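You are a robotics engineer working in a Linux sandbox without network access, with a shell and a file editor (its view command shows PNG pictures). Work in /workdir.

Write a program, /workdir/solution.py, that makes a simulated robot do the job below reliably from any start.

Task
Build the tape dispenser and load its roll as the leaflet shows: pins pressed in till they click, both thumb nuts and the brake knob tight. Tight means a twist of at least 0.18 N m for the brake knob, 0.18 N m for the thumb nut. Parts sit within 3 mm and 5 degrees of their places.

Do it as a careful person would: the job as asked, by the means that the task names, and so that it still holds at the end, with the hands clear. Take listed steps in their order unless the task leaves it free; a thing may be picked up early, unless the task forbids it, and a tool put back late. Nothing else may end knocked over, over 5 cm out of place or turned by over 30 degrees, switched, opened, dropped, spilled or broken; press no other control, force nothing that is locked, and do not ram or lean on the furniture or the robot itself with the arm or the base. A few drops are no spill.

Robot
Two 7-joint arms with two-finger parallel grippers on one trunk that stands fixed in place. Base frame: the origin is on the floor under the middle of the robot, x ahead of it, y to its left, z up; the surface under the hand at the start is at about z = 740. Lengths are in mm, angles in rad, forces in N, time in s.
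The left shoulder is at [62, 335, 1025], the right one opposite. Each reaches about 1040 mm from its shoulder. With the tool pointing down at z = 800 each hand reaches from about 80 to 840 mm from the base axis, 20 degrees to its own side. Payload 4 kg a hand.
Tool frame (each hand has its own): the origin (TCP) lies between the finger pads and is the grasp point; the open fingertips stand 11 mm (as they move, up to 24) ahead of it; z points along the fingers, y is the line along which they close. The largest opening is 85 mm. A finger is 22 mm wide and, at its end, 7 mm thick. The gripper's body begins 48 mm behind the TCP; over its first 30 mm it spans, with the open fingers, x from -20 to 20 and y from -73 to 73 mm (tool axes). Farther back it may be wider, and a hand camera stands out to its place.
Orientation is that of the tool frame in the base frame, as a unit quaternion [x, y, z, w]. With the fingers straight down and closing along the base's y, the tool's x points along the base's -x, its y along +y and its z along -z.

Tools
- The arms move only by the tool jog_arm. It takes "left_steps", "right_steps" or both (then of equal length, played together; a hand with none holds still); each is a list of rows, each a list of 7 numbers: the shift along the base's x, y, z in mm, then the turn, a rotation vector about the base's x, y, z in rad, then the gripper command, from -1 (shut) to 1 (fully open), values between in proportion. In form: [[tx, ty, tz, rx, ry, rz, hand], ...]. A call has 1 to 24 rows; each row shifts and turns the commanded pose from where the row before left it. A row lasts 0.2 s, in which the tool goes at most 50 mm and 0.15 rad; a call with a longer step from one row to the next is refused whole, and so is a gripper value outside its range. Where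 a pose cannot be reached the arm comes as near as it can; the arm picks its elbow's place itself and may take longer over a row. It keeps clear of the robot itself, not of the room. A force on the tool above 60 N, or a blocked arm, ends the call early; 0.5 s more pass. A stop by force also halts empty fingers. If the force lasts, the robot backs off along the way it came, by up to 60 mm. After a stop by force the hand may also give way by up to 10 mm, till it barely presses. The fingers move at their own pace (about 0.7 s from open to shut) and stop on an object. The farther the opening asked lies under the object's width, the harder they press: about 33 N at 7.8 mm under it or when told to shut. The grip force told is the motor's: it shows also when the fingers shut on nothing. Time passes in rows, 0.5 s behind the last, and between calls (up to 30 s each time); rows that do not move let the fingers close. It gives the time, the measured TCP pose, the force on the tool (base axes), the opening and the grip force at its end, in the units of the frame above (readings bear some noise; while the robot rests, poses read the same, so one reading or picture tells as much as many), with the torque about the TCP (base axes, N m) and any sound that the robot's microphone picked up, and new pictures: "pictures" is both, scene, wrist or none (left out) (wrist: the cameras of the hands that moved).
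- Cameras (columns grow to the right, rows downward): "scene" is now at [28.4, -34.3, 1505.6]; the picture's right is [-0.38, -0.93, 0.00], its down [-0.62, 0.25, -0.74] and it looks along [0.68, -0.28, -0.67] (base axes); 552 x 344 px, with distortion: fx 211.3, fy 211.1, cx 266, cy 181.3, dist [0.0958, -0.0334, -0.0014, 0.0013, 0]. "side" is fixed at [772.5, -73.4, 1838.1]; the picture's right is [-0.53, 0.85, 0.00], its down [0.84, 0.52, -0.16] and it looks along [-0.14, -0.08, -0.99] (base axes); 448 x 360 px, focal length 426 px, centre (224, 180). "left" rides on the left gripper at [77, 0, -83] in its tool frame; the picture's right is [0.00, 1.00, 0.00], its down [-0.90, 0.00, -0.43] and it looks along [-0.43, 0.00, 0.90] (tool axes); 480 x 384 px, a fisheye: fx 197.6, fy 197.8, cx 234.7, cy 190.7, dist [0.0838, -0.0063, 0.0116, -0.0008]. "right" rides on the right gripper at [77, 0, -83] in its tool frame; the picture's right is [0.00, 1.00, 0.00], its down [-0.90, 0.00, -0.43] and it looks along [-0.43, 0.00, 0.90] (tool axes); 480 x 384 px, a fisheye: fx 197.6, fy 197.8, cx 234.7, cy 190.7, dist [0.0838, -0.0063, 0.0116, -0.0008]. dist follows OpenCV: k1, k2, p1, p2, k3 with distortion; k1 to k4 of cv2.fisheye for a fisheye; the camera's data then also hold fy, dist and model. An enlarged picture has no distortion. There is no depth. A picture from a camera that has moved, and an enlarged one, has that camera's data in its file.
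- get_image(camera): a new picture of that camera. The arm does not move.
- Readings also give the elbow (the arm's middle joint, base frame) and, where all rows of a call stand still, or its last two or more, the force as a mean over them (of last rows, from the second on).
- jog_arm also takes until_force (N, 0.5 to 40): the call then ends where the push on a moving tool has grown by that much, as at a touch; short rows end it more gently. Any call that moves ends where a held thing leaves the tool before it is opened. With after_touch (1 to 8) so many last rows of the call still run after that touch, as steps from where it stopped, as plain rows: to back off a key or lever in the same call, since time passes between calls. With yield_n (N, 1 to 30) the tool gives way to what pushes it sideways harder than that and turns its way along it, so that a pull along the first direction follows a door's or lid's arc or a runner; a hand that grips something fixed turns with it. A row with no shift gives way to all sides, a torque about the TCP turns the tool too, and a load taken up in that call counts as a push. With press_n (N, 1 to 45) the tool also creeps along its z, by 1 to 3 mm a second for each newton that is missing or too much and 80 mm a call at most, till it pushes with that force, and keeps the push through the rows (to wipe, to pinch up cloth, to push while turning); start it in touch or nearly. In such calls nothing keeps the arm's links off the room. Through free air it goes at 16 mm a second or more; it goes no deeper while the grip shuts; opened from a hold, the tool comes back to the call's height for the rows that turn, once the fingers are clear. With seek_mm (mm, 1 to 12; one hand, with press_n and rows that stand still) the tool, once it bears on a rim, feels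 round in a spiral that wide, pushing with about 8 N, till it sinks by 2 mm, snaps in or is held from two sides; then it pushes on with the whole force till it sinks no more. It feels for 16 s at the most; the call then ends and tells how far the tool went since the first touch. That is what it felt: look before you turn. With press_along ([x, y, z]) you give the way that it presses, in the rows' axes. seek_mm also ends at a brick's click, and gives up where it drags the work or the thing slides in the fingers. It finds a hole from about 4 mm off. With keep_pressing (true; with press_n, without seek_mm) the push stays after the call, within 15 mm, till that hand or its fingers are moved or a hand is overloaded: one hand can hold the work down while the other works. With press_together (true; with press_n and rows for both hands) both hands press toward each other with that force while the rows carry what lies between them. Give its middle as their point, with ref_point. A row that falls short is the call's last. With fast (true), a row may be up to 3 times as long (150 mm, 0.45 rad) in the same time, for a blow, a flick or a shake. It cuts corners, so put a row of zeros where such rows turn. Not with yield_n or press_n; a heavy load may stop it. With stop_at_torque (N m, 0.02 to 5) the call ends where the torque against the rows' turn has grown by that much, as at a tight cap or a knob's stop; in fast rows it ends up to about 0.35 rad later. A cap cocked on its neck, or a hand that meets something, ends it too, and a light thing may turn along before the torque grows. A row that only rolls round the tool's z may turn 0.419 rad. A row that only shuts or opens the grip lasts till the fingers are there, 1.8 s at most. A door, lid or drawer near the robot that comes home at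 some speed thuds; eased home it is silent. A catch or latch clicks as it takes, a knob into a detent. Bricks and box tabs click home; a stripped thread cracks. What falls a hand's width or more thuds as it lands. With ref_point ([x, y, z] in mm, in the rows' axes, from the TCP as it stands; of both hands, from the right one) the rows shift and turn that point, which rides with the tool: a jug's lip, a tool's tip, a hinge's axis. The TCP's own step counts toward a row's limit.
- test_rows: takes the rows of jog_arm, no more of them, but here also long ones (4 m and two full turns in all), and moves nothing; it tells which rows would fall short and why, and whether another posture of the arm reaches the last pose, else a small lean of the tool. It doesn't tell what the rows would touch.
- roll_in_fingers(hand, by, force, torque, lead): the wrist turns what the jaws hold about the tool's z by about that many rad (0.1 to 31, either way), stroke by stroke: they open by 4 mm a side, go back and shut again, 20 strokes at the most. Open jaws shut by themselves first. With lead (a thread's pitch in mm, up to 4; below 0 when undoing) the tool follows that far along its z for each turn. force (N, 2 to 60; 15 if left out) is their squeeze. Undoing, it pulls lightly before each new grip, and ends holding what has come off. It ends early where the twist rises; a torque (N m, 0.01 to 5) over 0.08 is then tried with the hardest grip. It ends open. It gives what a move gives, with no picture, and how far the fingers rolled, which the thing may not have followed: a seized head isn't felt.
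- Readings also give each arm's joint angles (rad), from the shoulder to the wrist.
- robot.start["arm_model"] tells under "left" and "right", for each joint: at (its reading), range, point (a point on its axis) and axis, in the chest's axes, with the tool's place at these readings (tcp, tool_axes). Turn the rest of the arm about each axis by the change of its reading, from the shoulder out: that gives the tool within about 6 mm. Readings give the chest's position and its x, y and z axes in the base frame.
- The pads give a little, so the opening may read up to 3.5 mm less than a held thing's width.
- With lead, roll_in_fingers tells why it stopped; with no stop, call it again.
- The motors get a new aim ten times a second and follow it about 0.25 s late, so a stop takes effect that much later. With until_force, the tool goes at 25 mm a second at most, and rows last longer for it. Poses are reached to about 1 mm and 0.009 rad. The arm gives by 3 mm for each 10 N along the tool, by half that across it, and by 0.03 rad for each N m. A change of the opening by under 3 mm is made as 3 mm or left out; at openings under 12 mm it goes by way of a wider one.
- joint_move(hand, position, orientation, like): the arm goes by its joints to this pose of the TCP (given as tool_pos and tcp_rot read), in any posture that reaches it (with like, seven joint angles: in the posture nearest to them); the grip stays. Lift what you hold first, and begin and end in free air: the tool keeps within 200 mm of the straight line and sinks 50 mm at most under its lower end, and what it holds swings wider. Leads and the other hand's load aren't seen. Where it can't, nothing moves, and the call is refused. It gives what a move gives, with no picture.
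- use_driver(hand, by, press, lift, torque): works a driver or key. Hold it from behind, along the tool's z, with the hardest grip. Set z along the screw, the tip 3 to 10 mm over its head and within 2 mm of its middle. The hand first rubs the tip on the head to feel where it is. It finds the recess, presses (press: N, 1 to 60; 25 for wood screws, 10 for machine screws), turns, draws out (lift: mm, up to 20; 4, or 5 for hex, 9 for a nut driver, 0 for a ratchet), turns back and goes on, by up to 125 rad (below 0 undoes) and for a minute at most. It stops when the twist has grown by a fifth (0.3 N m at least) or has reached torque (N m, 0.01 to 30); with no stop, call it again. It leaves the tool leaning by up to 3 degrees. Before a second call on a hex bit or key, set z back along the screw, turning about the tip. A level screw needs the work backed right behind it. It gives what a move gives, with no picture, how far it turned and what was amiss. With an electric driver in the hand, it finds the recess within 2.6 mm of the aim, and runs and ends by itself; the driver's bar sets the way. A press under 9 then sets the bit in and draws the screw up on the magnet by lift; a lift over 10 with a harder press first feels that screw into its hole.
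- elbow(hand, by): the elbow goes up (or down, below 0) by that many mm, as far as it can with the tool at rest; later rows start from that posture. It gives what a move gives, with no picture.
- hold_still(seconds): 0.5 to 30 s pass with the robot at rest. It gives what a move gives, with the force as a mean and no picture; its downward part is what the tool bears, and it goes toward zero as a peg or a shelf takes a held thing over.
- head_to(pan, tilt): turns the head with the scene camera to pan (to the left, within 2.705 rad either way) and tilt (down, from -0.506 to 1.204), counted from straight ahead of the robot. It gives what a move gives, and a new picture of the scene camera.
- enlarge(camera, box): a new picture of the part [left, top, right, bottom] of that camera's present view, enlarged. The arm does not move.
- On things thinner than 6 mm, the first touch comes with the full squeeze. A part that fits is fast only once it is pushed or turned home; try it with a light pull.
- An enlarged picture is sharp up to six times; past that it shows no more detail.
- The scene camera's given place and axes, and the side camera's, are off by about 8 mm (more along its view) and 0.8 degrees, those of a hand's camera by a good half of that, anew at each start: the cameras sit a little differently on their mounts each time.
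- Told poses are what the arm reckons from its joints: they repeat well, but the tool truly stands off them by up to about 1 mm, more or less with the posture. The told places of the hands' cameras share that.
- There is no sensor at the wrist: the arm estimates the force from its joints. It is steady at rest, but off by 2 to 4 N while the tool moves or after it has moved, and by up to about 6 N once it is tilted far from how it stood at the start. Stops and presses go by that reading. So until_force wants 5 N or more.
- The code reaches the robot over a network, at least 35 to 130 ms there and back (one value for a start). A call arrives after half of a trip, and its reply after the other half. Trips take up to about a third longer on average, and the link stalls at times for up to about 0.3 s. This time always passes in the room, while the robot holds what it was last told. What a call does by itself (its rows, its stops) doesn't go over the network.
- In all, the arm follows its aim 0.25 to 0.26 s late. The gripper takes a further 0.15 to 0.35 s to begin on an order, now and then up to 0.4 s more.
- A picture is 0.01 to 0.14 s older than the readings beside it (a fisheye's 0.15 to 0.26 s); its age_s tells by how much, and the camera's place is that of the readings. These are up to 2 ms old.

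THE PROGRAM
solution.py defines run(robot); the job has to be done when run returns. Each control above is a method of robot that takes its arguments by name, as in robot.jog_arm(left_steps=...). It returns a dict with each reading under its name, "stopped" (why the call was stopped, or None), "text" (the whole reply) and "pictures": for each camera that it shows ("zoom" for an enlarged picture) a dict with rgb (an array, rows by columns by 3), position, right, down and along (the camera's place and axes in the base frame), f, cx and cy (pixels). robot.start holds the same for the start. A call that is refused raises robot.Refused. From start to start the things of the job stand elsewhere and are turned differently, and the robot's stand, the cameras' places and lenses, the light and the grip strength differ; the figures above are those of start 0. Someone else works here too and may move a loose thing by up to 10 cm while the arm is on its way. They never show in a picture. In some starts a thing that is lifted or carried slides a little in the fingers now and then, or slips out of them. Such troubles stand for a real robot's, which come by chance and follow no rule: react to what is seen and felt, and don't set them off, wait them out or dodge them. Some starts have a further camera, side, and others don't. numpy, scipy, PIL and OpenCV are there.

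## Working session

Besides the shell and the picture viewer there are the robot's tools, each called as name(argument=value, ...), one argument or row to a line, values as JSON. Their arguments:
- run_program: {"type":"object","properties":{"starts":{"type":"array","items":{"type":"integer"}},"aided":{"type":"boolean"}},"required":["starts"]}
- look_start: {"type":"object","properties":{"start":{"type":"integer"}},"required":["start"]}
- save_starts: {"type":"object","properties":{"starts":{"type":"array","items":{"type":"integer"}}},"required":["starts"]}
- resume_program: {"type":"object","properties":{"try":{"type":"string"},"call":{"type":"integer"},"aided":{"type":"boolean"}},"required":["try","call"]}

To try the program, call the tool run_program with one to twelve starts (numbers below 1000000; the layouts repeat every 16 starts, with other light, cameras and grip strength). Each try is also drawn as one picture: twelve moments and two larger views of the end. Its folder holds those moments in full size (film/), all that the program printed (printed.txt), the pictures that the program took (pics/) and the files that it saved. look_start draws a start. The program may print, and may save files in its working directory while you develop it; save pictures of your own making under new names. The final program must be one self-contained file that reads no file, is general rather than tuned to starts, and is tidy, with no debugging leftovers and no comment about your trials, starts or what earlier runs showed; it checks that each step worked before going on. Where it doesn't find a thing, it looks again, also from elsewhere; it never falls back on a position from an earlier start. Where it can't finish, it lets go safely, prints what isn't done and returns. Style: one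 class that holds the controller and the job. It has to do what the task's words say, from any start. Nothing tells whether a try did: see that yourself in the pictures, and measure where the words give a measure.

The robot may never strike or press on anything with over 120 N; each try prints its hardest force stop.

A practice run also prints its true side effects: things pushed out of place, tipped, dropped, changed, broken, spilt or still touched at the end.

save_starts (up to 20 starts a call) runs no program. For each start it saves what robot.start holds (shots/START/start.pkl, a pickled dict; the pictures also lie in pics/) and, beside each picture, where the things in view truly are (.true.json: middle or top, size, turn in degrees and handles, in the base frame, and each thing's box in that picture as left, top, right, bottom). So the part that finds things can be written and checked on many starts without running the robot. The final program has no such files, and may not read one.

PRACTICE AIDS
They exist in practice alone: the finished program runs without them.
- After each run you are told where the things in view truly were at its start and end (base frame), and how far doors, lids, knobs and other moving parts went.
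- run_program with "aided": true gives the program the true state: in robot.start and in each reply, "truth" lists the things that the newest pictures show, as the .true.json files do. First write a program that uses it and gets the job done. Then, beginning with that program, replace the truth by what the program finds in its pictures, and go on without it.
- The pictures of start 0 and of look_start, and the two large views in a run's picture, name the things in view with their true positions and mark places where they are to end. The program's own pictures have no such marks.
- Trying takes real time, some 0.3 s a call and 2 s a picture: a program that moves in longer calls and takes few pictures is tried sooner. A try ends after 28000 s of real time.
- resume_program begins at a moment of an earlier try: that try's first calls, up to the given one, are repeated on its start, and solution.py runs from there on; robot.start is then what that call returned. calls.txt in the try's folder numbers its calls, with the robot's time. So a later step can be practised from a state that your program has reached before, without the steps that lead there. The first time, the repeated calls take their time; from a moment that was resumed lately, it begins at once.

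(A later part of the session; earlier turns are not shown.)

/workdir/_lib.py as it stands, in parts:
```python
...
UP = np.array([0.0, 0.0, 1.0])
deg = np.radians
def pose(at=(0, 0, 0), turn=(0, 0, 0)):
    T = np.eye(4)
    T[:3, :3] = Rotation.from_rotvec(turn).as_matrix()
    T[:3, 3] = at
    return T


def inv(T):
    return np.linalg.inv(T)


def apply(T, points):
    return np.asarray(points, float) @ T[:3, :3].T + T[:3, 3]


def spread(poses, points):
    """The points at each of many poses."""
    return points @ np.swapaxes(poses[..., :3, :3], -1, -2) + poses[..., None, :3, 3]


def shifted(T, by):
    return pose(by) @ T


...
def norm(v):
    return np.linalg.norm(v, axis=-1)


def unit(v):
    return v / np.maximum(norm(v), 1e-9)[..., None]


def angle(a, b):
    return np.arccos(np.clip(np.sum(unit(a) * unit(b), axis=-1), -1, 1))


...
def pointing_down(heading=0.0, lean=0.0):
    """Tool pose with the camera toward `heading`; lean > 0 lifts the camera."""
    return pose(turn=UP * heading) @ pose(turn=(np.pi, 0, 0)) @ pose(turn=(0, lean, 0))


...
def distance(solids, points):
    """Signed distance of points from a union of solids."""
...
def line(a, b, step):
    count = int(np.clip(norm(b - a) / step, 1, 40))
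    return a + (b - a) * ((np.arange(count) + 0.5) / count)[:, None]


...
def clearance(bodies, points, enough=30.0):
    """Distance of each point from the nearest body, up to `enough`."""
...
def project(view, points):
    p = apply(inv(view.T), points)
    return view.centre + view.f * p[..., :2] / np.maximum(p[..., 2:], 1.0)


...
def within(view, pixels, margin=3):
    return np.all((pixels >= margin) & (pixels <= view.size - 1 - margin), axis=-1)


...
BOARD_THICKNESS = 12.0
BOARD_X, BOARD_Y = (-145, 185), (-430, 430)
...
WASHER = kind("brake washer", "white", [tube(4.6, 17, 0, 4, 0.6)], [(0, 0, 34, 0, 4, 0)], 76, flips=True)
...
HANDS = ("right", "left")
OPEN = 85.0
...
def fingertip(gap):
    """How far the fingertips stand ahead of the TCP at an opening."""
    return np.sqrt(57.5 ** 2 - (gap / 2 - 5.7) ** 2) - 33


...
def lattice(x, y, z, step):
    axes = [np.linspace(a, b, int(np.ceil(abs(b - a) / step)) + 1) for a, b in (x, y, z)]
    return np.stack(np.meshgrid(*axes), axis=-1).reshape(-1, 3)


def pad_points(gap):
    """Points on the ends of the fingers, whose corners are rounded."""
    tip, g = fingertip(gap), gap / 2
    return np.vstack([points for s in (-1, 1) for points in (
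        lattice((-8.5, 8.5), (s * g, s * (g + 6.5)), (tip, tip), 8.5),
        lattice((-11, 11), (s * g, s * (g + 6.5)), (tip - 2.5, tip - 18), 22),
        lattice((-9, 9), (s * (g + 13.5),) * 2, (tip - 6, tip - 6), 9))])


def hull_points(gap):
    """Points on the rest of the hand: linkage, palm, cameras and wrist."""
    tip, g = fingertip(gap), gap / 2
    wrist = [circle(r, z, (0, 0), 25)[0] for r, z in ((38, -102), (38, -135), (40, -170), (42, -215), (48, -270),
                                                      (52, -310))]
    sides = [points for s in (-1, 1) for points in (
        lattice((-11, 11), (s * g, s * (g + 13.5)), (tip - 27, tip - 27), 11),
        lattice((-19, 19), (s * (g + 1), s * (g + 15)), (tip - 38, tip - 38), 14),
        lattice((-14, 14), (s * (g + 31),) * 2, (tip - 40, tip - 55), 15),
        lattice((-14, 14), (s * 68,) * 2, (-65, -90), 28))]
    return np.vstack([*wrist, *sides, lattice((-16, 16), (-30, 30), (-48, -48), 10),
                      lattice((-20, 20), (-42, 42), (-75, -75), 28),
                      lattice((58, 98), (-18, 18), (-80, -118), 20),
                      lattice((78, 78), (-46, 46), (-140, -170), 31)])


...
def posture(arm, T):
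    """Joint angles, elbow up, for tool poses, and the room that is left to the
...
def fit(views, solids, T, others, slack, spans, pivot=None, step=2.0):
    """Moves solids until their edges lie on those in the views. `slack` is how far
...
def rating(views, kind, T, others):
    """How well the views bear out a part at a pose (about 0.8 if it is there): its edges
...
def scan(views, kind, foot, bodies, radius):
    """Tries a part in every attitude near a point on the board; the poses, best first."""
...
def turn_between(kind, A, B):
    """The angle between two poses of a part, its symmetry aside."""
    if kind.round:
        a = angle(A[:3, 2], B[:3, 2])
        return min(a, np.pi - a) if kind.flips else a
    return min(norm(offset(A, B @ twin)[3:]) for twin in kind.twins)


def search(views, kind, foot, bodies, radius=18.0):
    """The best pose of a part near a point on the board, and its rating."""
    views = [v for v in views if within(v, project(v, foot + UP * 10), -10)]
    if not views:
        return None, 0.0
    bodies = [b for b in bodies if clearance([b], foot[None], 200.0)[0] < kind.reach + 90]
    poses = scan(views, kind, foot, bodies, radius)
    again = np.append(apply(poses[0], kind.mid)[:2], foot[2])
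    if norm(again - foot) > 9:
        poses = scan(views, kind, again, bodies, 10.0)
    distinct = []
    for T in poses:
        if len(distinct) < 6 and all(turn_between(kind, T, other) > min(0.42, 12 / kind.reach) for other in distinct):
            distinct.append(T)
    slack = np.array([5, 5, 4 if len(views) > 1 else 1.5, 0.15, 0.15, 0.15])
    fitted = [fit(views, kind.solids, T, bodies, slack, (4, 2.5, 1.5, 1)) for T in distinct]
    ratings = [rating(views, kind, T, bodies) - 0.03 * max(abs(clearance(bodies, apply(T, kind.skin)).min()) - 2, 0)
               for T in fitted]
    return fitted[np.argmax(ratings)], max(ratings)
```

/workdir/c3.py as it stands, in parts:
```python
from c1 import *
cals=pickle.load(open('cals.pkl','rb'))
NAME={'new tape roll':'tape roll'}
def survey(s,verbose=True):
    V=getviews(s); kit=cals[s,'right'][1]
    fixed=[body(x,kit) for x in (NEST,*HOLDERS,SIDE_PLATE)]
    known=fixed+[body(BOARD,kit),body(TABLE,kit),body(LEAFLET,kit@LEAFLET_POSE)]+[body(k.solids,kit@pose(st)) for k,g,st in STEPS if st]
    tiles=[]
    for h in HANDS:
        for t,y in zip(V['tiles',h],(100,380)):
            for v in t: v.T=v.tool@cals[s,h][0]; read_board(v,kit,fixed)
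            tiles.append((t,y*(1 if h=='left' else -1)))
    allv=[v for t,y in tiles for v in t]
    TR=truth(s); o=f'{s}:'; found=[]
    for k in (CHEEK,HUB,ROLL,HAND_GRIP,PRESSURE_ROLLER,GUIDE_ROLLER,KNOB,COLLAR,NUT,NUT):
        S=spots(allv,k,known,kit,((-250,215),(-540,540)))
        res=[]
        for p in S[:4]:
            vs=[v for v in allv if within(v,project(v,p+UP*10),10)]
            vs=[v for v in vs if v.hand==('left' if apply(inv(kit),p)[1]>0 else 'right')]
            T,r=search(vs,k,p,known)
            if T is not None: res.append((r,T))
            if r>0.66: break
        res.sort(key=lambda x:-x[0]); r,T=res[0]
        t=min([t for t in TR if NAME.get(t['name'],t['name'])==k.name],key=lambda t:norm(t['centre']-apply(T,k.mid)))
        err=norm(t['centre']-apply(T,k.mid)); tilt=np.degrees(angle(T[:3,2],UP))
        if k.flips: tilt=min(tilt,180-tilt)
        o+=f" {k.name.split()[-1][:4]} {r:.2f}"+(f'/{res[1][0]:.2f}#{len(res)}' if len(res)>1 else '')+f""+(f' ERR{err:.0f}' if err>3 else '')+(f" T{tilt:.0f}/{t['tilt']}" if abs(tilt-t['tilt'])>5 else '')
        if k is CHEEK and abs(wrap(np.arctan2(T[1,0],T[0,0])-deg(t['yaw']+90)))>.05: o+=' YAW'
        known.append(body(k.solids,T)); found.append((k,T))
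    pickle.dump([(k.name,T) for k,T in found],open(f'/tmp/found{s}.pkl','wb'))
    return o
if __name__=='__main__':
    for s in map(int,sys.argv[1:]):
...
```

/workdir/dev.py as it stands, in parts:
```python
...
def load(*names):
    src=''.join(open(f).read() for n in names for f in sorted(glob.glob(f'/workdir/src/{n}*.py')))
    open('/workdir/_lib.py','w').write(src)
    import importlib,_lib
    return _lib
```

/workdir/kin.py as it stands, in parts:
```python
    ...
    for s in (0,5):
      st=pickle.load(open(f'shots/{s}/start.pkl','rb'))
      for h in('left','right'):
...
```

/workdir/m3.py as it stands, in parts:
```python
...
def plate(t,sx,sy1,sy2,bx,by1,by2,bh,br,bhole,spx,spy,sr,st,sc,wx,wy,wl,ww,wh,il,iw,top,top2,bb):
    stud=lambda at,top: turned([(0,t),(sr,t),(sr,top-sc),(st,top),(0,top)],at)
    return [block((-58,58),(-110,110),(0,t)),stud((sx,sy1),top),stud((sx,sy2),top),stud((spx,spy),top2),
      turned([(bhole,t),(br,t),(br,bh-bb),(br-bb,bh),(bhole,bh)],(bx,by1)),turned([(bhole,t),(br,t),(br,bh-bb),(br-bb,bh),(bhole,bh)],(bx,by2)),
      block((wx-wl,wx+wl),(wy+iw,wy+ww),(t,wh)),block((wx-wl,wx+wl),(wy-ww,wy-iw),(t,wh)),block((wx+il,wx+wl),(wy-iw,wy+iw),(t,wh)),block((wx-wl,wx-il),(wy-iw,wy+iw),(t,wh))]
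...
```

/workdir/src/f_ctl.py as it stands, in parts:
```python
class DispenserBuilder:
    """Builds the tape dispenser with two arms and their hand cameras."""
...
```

View /workdir/pics/a.png

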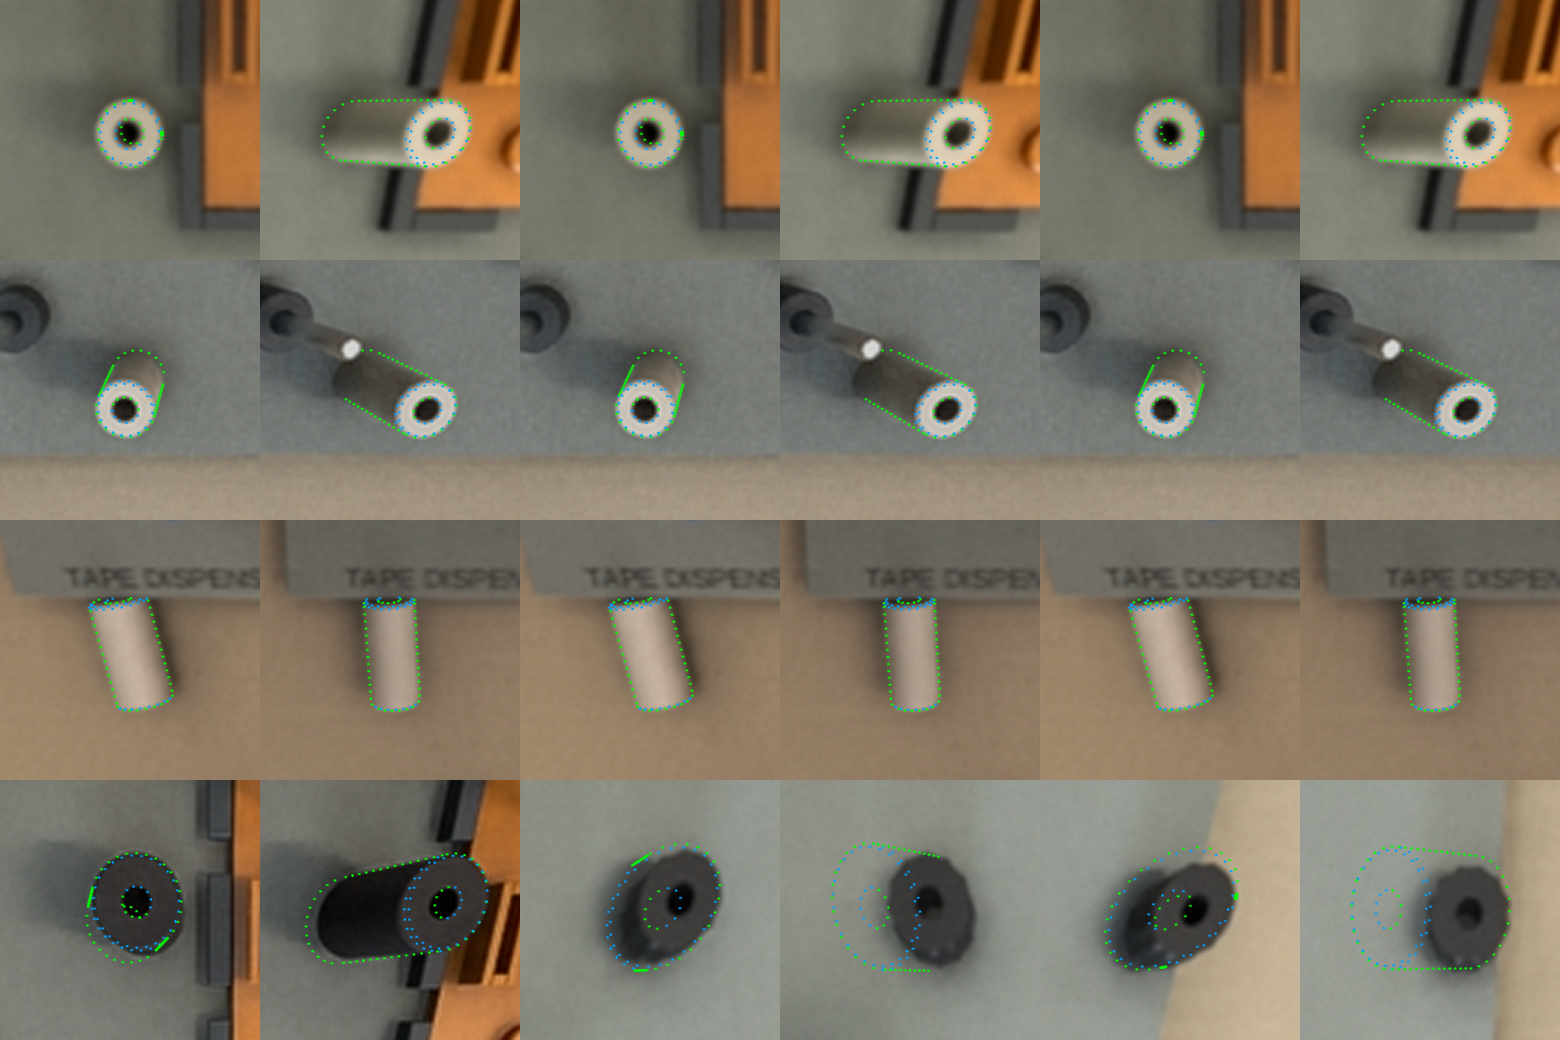

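```bash
cd /workdir && python - <<'E'
s=open('src/e_find.py').read()
a=s.index('def search(')
s=s[:a]+'''def levelled(kind, T, board):
    """The nearest pose in which a part stands or lies level on the board or the table."""
    up = T[2, :3] * (np.abs(T[2, :3]) == np.abs(T[2, :3]).max())
    if kind.round and not up[2]:
        up = T[2, :3] * (1, 1, 0)
    up, mid = T[:3, :3] @ up, apply(T, kind.mid)
    T = pose(mid, unit(np.cross(up, UP)) * angle(up, UP)) @ shifted(T, -mid)
    lowest = apply(T, kind.skin)[:, 2].min()
    return shifted(T, UP * (board - lowest - BOARD_THICKNESS * (lowest < board - BOARD_THICKNESS / 2)))


def search(views, kind, foot, bodies, radius=18.0):
    """The best pose of a part near a point on the board, and its rating."""
    views = [v for v in views if within(v, project(v, foot + UP * 10), -10)]
    if not views:
        return None, 0.0
    bodies = [b for b in bodies if clearance([b], foot[None], 200.0)[0] < kind.reach + 90]
    poses = scan(views, kind, foot, bodies, radius)
    again = np.append(apply(poses[0], kind.mid)[:2], foot[2])
    if norm(again - foot) > 9:
        poses = scan(views, kind, again, bodies, 10.0)
    rated = []
    for candidates, count, slack, bonus in (
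            (poses, 5, (5, 5, 4 if len(views) > 1 else 1.5, 0.15, 0.15, 0.15), 0.0),
            ([levelled(kind, T, foot[2]) for T in poses[:30]], 3, (5, 5, 0.5, 0.001, 0.001, 0.15), 0.04)):
        tried = []
        for T in candidates:
            if len(tried) < count and all(turn_between(kind, T, t) > min(0.42, 12 / kind.reach) for t in tried):
                tried.append(T)
                T = fit(views, kind.solids, T, bodies, np.array(slack), (4, 2.5, 1.5, 1, 0.6))
                unsupported = max(abs(clearance(bodies, apply(T, kind.skin)).min()) - 2, 0)
                rated.append((T, rating(views, kind, T, bodies) + bonus - 0.03 * unsupported))
    return max(rated, key=lambda r: r[1])
'''
open('src/e_find.py','w').write(s)
s=open('src/a_geom.py').read()
s=s.replace("count = int(np.clip(norm(b - a) / step, 1, 40))","count = int(np.clip(norm(b - a) / step, 1, 120))")
open('src/a_geom.py','w').write(s)
s=open('src/d_arm.py').read()
a=s.index('def pad_points'); b=s.index('def hull_points')
s=s[:a]+'''def pad_points(gap):
    """Points on the ends of the fingers, whose corners are rounded."""
    tip, g = fingertip(gap), gap / 2
    return np.vstack([points for s in (-1, 1) for points in (
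        lattice((-8.5, 8.5), (s * g, s * (g + 6.5)), (tip, tip), 6.5),
        lattice((-11, 11), (s * g, s * (g + 6.5)), (tip - 2.5, tip - 2.5), 22),
        lattice((-11, 11), (s * g, s * (g + 6.5)), (tip - 10, tip - 18), 22),
        lattice((-9, 9), (s * (g + 13.5),) * 2, (tip - 6, tip - 16), 10))])


'''+s[b:]
open('src/d_arm.py','w').write(s)
E
cat > src/e_plan.py <<'E'


# ----------------------------------------------------------------------------
# Choosing a grasp that serves both for taking a part and for putting it down
# ----------------------------------------------------------------------------


def loose_gap(width):
    """The least opening at which the jaws are free of a part."""
    return float(np.clip(width + 8, 14, OPEN))


def grasps(kind):
    """Tool poses in a part's frame, with the jaws' width, the lean from the part's
    axis, whether the tool is on that axis, and a cost for how poor the hold is."""
    if not hasattr(kind, "grasps"):
        rows = []
        for turn, aside, width, low, high, half in kind.holds:
            tip, middle = fingertip(width), (low + high) / 2
            patch = lattice((-half, half), (0, 0), (low, high), 1.0)
            wanted = min(0.8 * (high - low), 17)
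            hull = hull_points(loose_gap(width))
            for side, lean, across, depth in itertools.product(
                    (0, np.pi)[:2 if kind.spins == 1 else 1], deg(np.arange(-172.5, 181, 7.5)),
                    (0, -4, 4, -8, 8), np.arange(-6, 17, 1.5 if high - low < 16 else 3)):
                tool = pose(UP * middle) @ pointing_down(side, lean) @ pose((across, 0, depth - tip))
                x, _, z = apply(inv(tool), patch).T
                held = (np.abs(x) <= 10) & (z <= tip - 0.5) & (z >= tip - 30)
                length = np.ptp(patch[held, 2]) if held.any() else 0
                tool = pose(turn=UP * turn) @ shifted(tool, (0, aside, 0))
                if length >= 0.55 * wanted and distance(kind.solids, apply(tool, hull)).min() > 3:
                    cost = (3 * max(1 - length / wanted, 0) + 0.05 * abs(x[held].mean()) + 0.03 * abs(across)
                            + 0.02 * abs(tip - z[held].mean() - 9) + (width > 60))
                    rows.append((tool, width, lean, across == 0 and abs(lean) < 0.01, cost))
        tools, widths, leans, coaxial, costs = map(np.array, zip(*rows))
        kind.grasps = Bag(tools=tools, widths=widths, leans=leans, coaxial=coaxial, costs=costs)
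    return kind.grasps


def strain(arm, tools, rise):
    """A cost for how awkward tool poses are for an arm, also `rise` mm higher; inf if out of reach."""
    joints, room = posture(arm, tools)
    room = np.minimum(room, posture(arm, pose(UP * rise) @ tools)[1])
    lean, roll = angle(tools[..., :3, 2], -UP), np.abs(np.arcsin(np.clip(tools[..., 2, 1], -1, 1)))
    cost = 4 * np.maximum(0.2 - room, 0) + 0.8 * lean ** 2 + 2 * roll + 0.1 * joints[..., 6] ** 2
    return np.where((room > 0) & (lean < deg(68)), cost, np.inf)


def crowding(tools, width, world):
    """A cost for how near the hand comes to other things, shut on a part and loose; inf if too near."""
    gaps = (width, loose_gap(width))
    pads = spread(tools, np.vstack([pad_points(g) for g in gaps]))
    hull = spread(tools, hull_points(gaps[1]))
    room = np.minimum(clearance(world, pads, 8.0).min(axis=1), clearance(world, hull, 11.0).min(axis=1) - 3)
    ground = clearance([b for b in world if b.reach < 300], pads, 8.0).min(axis=1)
    return np.where(room > 0.9, 0.6 * np.maximum(2 - room, 0) + 0.02 * (8 - ground) ** 2 + 0.03 * (8 - room), np.inf)


def cheapest(tools, costs, width, world):
    """The index and cost of the best of some tool poses, crowding included."""
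    best = (None, np.inf)
    order = np.argsort(costs)
    for chunk in np.split(order, range(8, len(order), 16)):
        chunk = chunk[costs[chunk] < best[1]]
        if len(chunk):
            total = costs[chunk] + crowding(tools[chunk], width, world)
            best = min(best, (chunk[total.argmin()], total.min()), key=lambda b: b[1])
    return best


def squared_up(kind, T):
    """A round part's pose, spun so that its y axis is level."""
    up = T[2, :3] if abs(T[2, 2]) < 0.995 else T[0, :3]
    return T @ pose(turn=UP * np.arctan2(up[1], up[0])) if kind.round else T


def best_move(arm, kind, T, targets, target_costs, grasp_costs, rise, world):
    """The cheapest way to take a part at T and bring it to one of the target poses."""
    g = grasps(kind)
    usable = np.flatnonzero(np.isfinite(grasp_costs))
    sources = squared_up(kind, T) @ kind.twins
    picks = sources @ g.tools[usable, None]
    pick_costs = strain(arm, picks, 60)
    reached = np.isfinite(pick_costs.min(axis=1))
    usable, picks, pick_costs = usable[reached], picks[reached], pick_costs[reached]
    places = targets @ g.tools[usable, None]
    place_costs = strain(arm, places, rise) + target_costs
    own = (g.costs + grasp_costs)[usable]
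    bounds = own + pick_costs.min(axis=1) + place_costs.min(axis=1)
    best = Bag(cost=np.inf)
    for i in np.argsort(bounds):
        if bounds[i] >= best.cost - 0.15:
            break
        width = g.widths[usable[i]]
        a, taking = cheapest(picks[i], pick_costs[i], width, world)
        if own[i] + taking + place_costs[i].min() < best.cost:
            b, putting = cheapest(places[i], place_costs[i], width, world)
            if own[i] + taking + putting < best.cost:
                best = Bag(cost=own[i] + taking + putting, width=width, source=sources[a],
                           grasp=g.tools[usable[i]], target=targets[b], choice=b)
    return best
E
cat > src/g_job.py <<'E'

    # ---- planning ----------------------------------------------------------

    def free_spots(self, part, hand):
        """Clear places on the board that a hand reaches, and from which a part can go straight to its goal."""
        kind = part.kind
        radius = norm(kind.skin[:, :2]).max()
        places = apply(self.kit, lattice((BOARD_X[0] + radius + 15, BOARD_X[1] - 60), (-380, 380), (0, 0), 15))
        room = clearance([b for b in self.world(part) if b.reach < 300], places + UP * 6, 200.0) - radius

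        def reaches(h, points):
            tools = np.array([pose(p + UP * 60) @ pointing_down() for p in points])
            return posture(self.arm[h], tools)[1] > 0.12

        goal = (self.plate @ part.goal)[:3, 3]
        onward = [reaches(h, places) for h in HANDS if reaches(h, [goal])[0]]
        costs = 0.0015 * norm(places - goal) + 0.02 * np.maximum(70 - room, 0) + 0.5 * ~reaches(hand, places)
        costs[(room < 22) | ~np.any(onward or [reaches(hand, places)], axis=0)] = np.inf
        chosen = []
        for i in np.argsort(costs):
            if np.isfinite(costs[i]) and len(chosen) < 6 and all(norm(places[i] - places[j]) > 60 for j in chosen):
                chosen.append(i)
        return places[chosen], costs[chosen]

    def resting_targets(self, part, hand, upright):
        """Poses in which a part can be left on the board, with their costs."""
        kind = part.kind
        lowest = 0 if upright else np.abs(kind.skin[:, 0]).max()
        faces = [np.eye(4)] if upright else [pose(UP * lowest, (0, s * np.pi / 2, 0)) @ pose(-kind.mid) for s in (-1, 1)]
        places, costs = self.free_spots(part, hand)
        turned_faces = [pose(turn=UP * a) @ face for a in np.arange(12) * np.pi / 6 for face in faces]
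        targets = [shifted(face, place) for place in places for face in turned_faces]
        return np.array(targets).reshape(-1, 4, 4), np.repeat(costs, len(turned_faces))

    def plan(self, part, hands=HANDS):
        """The next move of a part: to its goal if one grasp allows it, else to a place
        on the board where it stands upright or, failing that, lies on its side."""
        kind, g, world = part.kind, grasps(part.kind), self.world(part)
        seats = [pose(UP * lift) @ part.goal @ twin for lift in (0, 2, 4)[:3 if kind is WASHER else 1]
                 for twin in kind.twins if twin[2, 2] > 0]
        seat_costs = np.array([0.3 * (T[2, 3] - part.goal[2, 3]) for T in seats])
        allowed = g.coaxial if kind.screws else np.abs(g.leans) < deg(31 if kind.stands else 65)
        direct_costs = np.where(allowed, 2 * g.leans ** 2, np.inf)
        rise = kind.entry + HOVER - part.goal[2, 3]
        for way in ("goal", "upright", "side"):
            moves = []
            for hand in hands:
                if way == "goal":
                    move = best_move(self.arm[hand], kind, part.T, self.plate @ np.array(seats), seat_costs,
                                     direct_costs, rise, world)
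                else:
                    targets, costs = self.resting_targets(part, hand, way == "upright")
                    if not len(targets) or (way == "upright" and not kind.stands):
                        continue
                    move = best_move(self.arm[hand], kind, part.T, targets, costs, 0 * g.costs, 40, world)
                if np.isfinite(move.cost):
                    move.hand, move.final = hand, way == "goal"
                    move.seat = inv(self.plate) @ move.target
                    moves.append(move)
            if moves:
                return min(moves, key=lambda m: m.cost + 0.5 * (m.hand != self.active))
        raise Setback("no grasp is free")
E
python - <<'E'
s=open('/workdir/src/f_ctl.py').read()
s='''# ----------------------------------------------------------------------------
# The controller and the job
# ----------------------------------------------------------------------------

HOVER = 14.0


class Setback(Exception):
    """A step did not work out; it may be tried again."""


'''+s
open('/workdir/src/f_ctl.py','w').write(s)
E
cat > c6.py <<'E'
from dev import *
load('a','b','c','d','e','f','g')
from _lib import *
import time
np.set_printoptions(precision=2,suppress=True,linewidth=150)
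cals=pickle.load(open('cals.pkl','rb'))
def builder(s):
    b=DispenserBuilder(Bag(start=pickle.load(open(f'shots/{s}/start.pkl','rb'))))
    b.kit=b.plate=cals[s,'right'][1]; F=pickle.load(open(f'/tmp/found{s}.pkl','rb'))
    for p in b.parts:
        if p.store: p.T=b.kit@pose(p.store)
        else: p.T=F.pop([n for n,_ in F].index(p.kind.name))[1]
    b.active='left'
    return b
def dry(b):
    o=''
    for p in b.parts:
        o+=' '+p.kind.name.split()[-1][:4]+':'
        for i in range(4):
            try: m=b.plan(p)
            except Setback: o+='FAIL'; p.T=b.plate@p.goal; break
            l=[np.degrees(angle((T@m.grasp)[:3,2],-UP)) for T in (m.source,m.target)]
            o+=f"{m.hand[0].upper()}{m.cost:.1f}"+(f"({l[0]:.0f},{l[1]:.0f})" if max(l)>3 else '')+('' if m.final else '>')
            p.T=m.target; b.active=m.hand
            if m.final: break
    return o
if __name__=='__main__':
  for s in map(int,sys.argv[1:]):
    t=time.time(); print(s,dry(builder(s)),round(time.time()-t),flush=True)
E
export OMP_NUM_THREADS=1 OPENBLAS_NUM_THREADS=1; python c3.py 0 1 2 3 4 6 7 > /tmp/o1 2>&1 & sleep 2; python c3.py 8 9 10 11 12 13 14 > /tmp/o2 2>&1; wait; cat /tmp/o1 /tmp/o2; python c6.py 0 1 2 3 4 6 7 > /tmp/o1 2>&1 & sleep 3; python c6.py 8 9 10 11 12 13 14 > /tmp/o2 2>&1; wait; cat /tmp/o1 /tmp/o2
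```

```text
0: plat 0.80/0.24#2 hub 0.85 roll 0.89 grip 0.73 roll 0.83 roll 0.76 knob 0.93 coll 0.92 nut 0.81 nut 0.82 42
1: plat 0.79 hub 0.72 roll 0.84 grip 0.75 roll 0.74 ERR3 roll 0.73 knob 0.90 coll 0.94 nut 0.82 nut 0.77 29
2: plat 0.95 hub 0.87 roll 0.82 grip 0.81 roll 0.83 roll 0.74 knob 0.87 coll 0.93 nut 0.74 nut 0.83 26
3: plat 0.93 hub 0.80 roll 0.79 grip 0.92 roll 0.87 roll 0.64/0.49#2 knob 0.93 coll 0.72 nut 0.81 nut 0.77 29
4: plat 0.89 hub 0.82 roll 0.77 grip 0.85 roll 0.84 roll 0.66 knob 0.87 coll 0.89 nut 0.77 nut 0.75 33
6: plat 0.85 hub 0.82 roll 0.83 grip 0.67 ERR3 roll 0.78 roll 0.67 knob 0.89 coll 0.91 nut 0.77 nut 0.78 23
7: plat 0.90 hub 0.89 roll 0.83 grip 0.73 roll 0.86 roll 0.64 ERR4 T7/0 knob 0.94 coll 0.89 nut 0.82 nut 0.79 28
8: plat 0.88 hub 0.77 roll 0.79 grip 0.78 roll 0.84 roll 0.78 knob 0.84 coll 0.89 nut 0.81 nut 0.78 29
9: plat 0.90 hub 0.87 roll 0.80 grip 0.82 roll 0.84 roll 0.66 knob 0.95 coll 0.90 nut 0.74 nut 0.71 32
10: plat 0.89 hub 0.84 roll 0.85 grip 0.78 roll 0.75 roll 0.75 knob 0.85 coll 0.89 nut 0.75 nut 0.76 30
11: plat 0.83/0.20#2 hub 0.79 roll 0.86 grip 0.88 roll 0.77 roll 0.68 knob 0.88 coll 0.90 nut 0.78 nut 0.77 34
12: plat 0.89 hub 0.88 roll 0.93 grip 0.81 roll 0.85 roll 0.65 knob 0.92 coll 0.88 nut 0.75 T83/62 nut 0.76 31
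13: plat 0.87 hub 0.76 roll 0.89 grip 0.95 roll 0.81 roll 0.64 knob 0.90 coll 0.86 nut 0.81 nut 0.74 26
14: plat 0.85 hub 0.87 roll 0.82 grip 0.83 roll 0.73 roll 0.71 knob 0.88 coll 0.95 nut 0.83 nut 0.81 28
Traceback (most recent call last):
  File "/workdir/c6.py", line 29, in <module>
    t=time.time(); print(s,dry(builder(s)),round(time.time()-t),flush=True)
                           ~~~^^^^^^^^^^^^
  File "/workdir/c6.py", line 20, in dry
    try: m=b.plan(p)
           ~~~~~~^^^
  File "/workdir/_lib.py", line 1144, in plan
    kind, g, world = part.kind, grasps(part.kind), self.world(part)
                                ~~~~~~^^^^^^^^^^^
  File "/workdir/_lib.py", line 837, in grasps
    (0, np.pi)[:2 if kind.spins == 1 else 1], deg(np.arange(-172.5, 181, 7.5)),
                     ^^^^^^^^^^
AttributeError: 'types.SimpleNamespace' object has no attribute 'spins'. Did you mean: 'skin'?
Traceback (most recent call last):
  File "/workdir/c6.py", line 29, in <module>
    t=time.time(); print(s,dry(builder(s)),round(time.time()-t),flush=True)
                           ~~~^^^^^^^^^^^^
  File "/workdir/c6.py", line 20, in dry
    try: m=b.plan(p)
           ~~~~~~^^^
  File "/workdir/_lib.py", line 1144, in plan
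    kind, g, world = part.kind, grasps(part.kind), self.world(part)
                                ~~~~~~^^^^^^^^^^^
  File "/workdir/_lib.py", line 837, in grasps
    (0, np.pi)[:2 if kind.spins == 1 else 1], deg(np.arange(-172.5, 181, 7.5)),
                     ^^^^^^^^^^
AttributeError: 'types.SimpleNamespace' object has no attribute 'spins'. Did you mean: 'skin'?
```

```bash
cd /workdir && sed -i 's/(0, np.pi)\[:2 if kind.spins == 1 else 1\]/(0, np.pi)[:2 if len(kind.twins) == 1 else 1]/' src/e_plan.py && export OMP_NUM_THREADS=1 OPENBLAS_NUM_THREADS=1; python c6.py 0 1 2 3 4 6 7 > /tmp/o1 2>&1 & sleep 3; cd /workdir; python c6.py 8 9 10 11 12 13 14 > /tmp/o2 2>&1; wait; cat /tmp/o1 /tmp/o2
```

```text
0  pin:L0.1(7,7) pin:L0.0 roll:L0.3(7,7) roll:R0.0 grip:R0.9(22,23) wipe:R0.2(7,7) plat:FAIL nut:R0.5 nut:R0.5 wash:R2.2(7,7) hub:R0.0 roll:R0.2 coll:R2.0(15,15) knob:R0.1 15
1  pin:L0.0 pin:L0.0 roll:L0.1 roll:L0.0 grip:R3.8(60,30) wipe:L0.0 plat:L0.3(10,8) nut:R0.5 nut:R0.5 wash:R1.9 hub:R0.1(6,8) roll:R0.2 coll:R1.2 knob:R0.2 14
2  pin:L0.0 pin:L0.0 roll:L0.1 roll:L0.0 grip:L0.3(8,8) wipe:L0.0 plat:L0.4(8,7) nut:R1.1(7,8)>L0.5 nut:R1.1 wash:R1.9 hub:R0.0 roll:R0.2 coll:R1.1 knob:R0.6(7,8)>R0.2 17
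3  pin:L0.0 pin:L0.0 roll:L0.1 roll:L0.0 grip:L0.2 wipe:L0.0 plat:L0.5 nut:R0.5 nut:R0.5 wash:R1.9 hub:R0.1(7,7) roll:R0.2 coll:R1.1 knob:R0.1 15
4  pin:L0.0 pin:L0.0 roll:L0.1 roll:L0.0 grip:L0.6(15,15) wipe:L0.0 plat:L0.8(15,15) nut:R0.7 nut:R0.9(15,15)>R0.5 wash:R2.2(7,7) hub:R0.0 roll:R0.2(12,0) coll:R1.1 knob:R0.7(15,15)>R0.2 13
6  pin:L0.0 pin:L0.0 roll:L2.0(23,68)>L0.1 roll:L0.0 grip:L0.5(14,0) wipe:L0.0 plat:L0.4 nut:R0.7>L0.8 nut:R1.2 wash:R1.9 hub:R0.1(6,8) roll:R0.3(13,0) coll:R1.1 knob:R0.6(7,8)>R0.2 21
7  pin:L0.0 pin:L0.1 roll:L0.2(7,0) roll:L0.3(15,15) grip:L0.4(9,7) wipe:L0.0 plat:L0.7(8,7) nut:L2.1(37,52)>L0.5 nut:R0.5 wash:R1.9 hub:R0.0 roll:R0.2 coll:R1.1 knob:R0.1 20
8  pin:L0.0 pin:L0.0 roll:L0.1 roll:L0.0 grip:L0.4(8,7) wipe:L0.1 plat:L0.3 nut:R0.5 nut:R0.5 wash:R1.9 hub:R0.0 roll:R0.2(11,0) coll:R1.1 knob:R0.2 19
9  pin:L0.0 pin:L0.0 roll:L0.3(8,7) roll:L0.3(15,15) grip:L0.6(13,0) wipe:L0.0 plat:L0.6(7,7) nut:R0.5 nut:R1.8(12,30)>R0.5 wash:R1.9 hub:R0.0 roll:R0.2 coll:R1.1 knob:R0.2 14
10  pin:L0.0 pin:L0.0 roll:L0.5(15,15) roll:L0.0 grip:L0.9(10,7) wipe:L0.0 plat:L0.6 nut:R1.1(8,8)>L0.5 nut:R0.7 wash:R2.2(7,7) hub:R0.0 roll:R0.1 coll:R1.1 knob:R0.8(15,15)>R0.2 11
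11  pin:L0.0 pin:L0.0 roll:L0.5(15,15) roll:L0.6(23,22) grip:L0.5(7,7) wipe:L0.0 plat:L0.9(9,8) nut:R1.0>L0.5 nut:L3.4(60,30)>L2.6(30,60)>R0.6 wash:R2.2(7,7) hub:R0.0 roll:R0.7(15,15) coll:R1.1 knob:R0.6(8,8)>R0.2 24
12  pin:L0.0 pin:L0.0 roll:L0.1 roll:L0.1(8,7) grip:L0.6(12,0) wipe:L0.0 plat:L0.4 nut:L2.0(30,52)>L0.5 nut:R0.5 wash:R1.9 hub:R0.0 roll:R0.2 coll:R5.0(67,23) knob:R0.2 19
13  pin:L0.0 pin:L0.0 roll:L0.2 roll:L0.1(8,7) grip:L4.5(60,30) wipe:L0.0 plat:L0.3 nut:R0.5 nut:R0.5 wash:R1.9 hub:R0.1(5,7) roll:R0.2 coll:R1.1 knob:R0.1 15
14  pin:L0.0 pin:L0.0 roll:L0.1 roll:L0.0 grip:L0.2 wipe:L0.0 plat:L0.6 nut:R0.4 nut:R0.5 wash:R1.9 hub:R0.0 roll:R0.3(11,0) coll:R1.4(7,7) knob:R0.4 14
```

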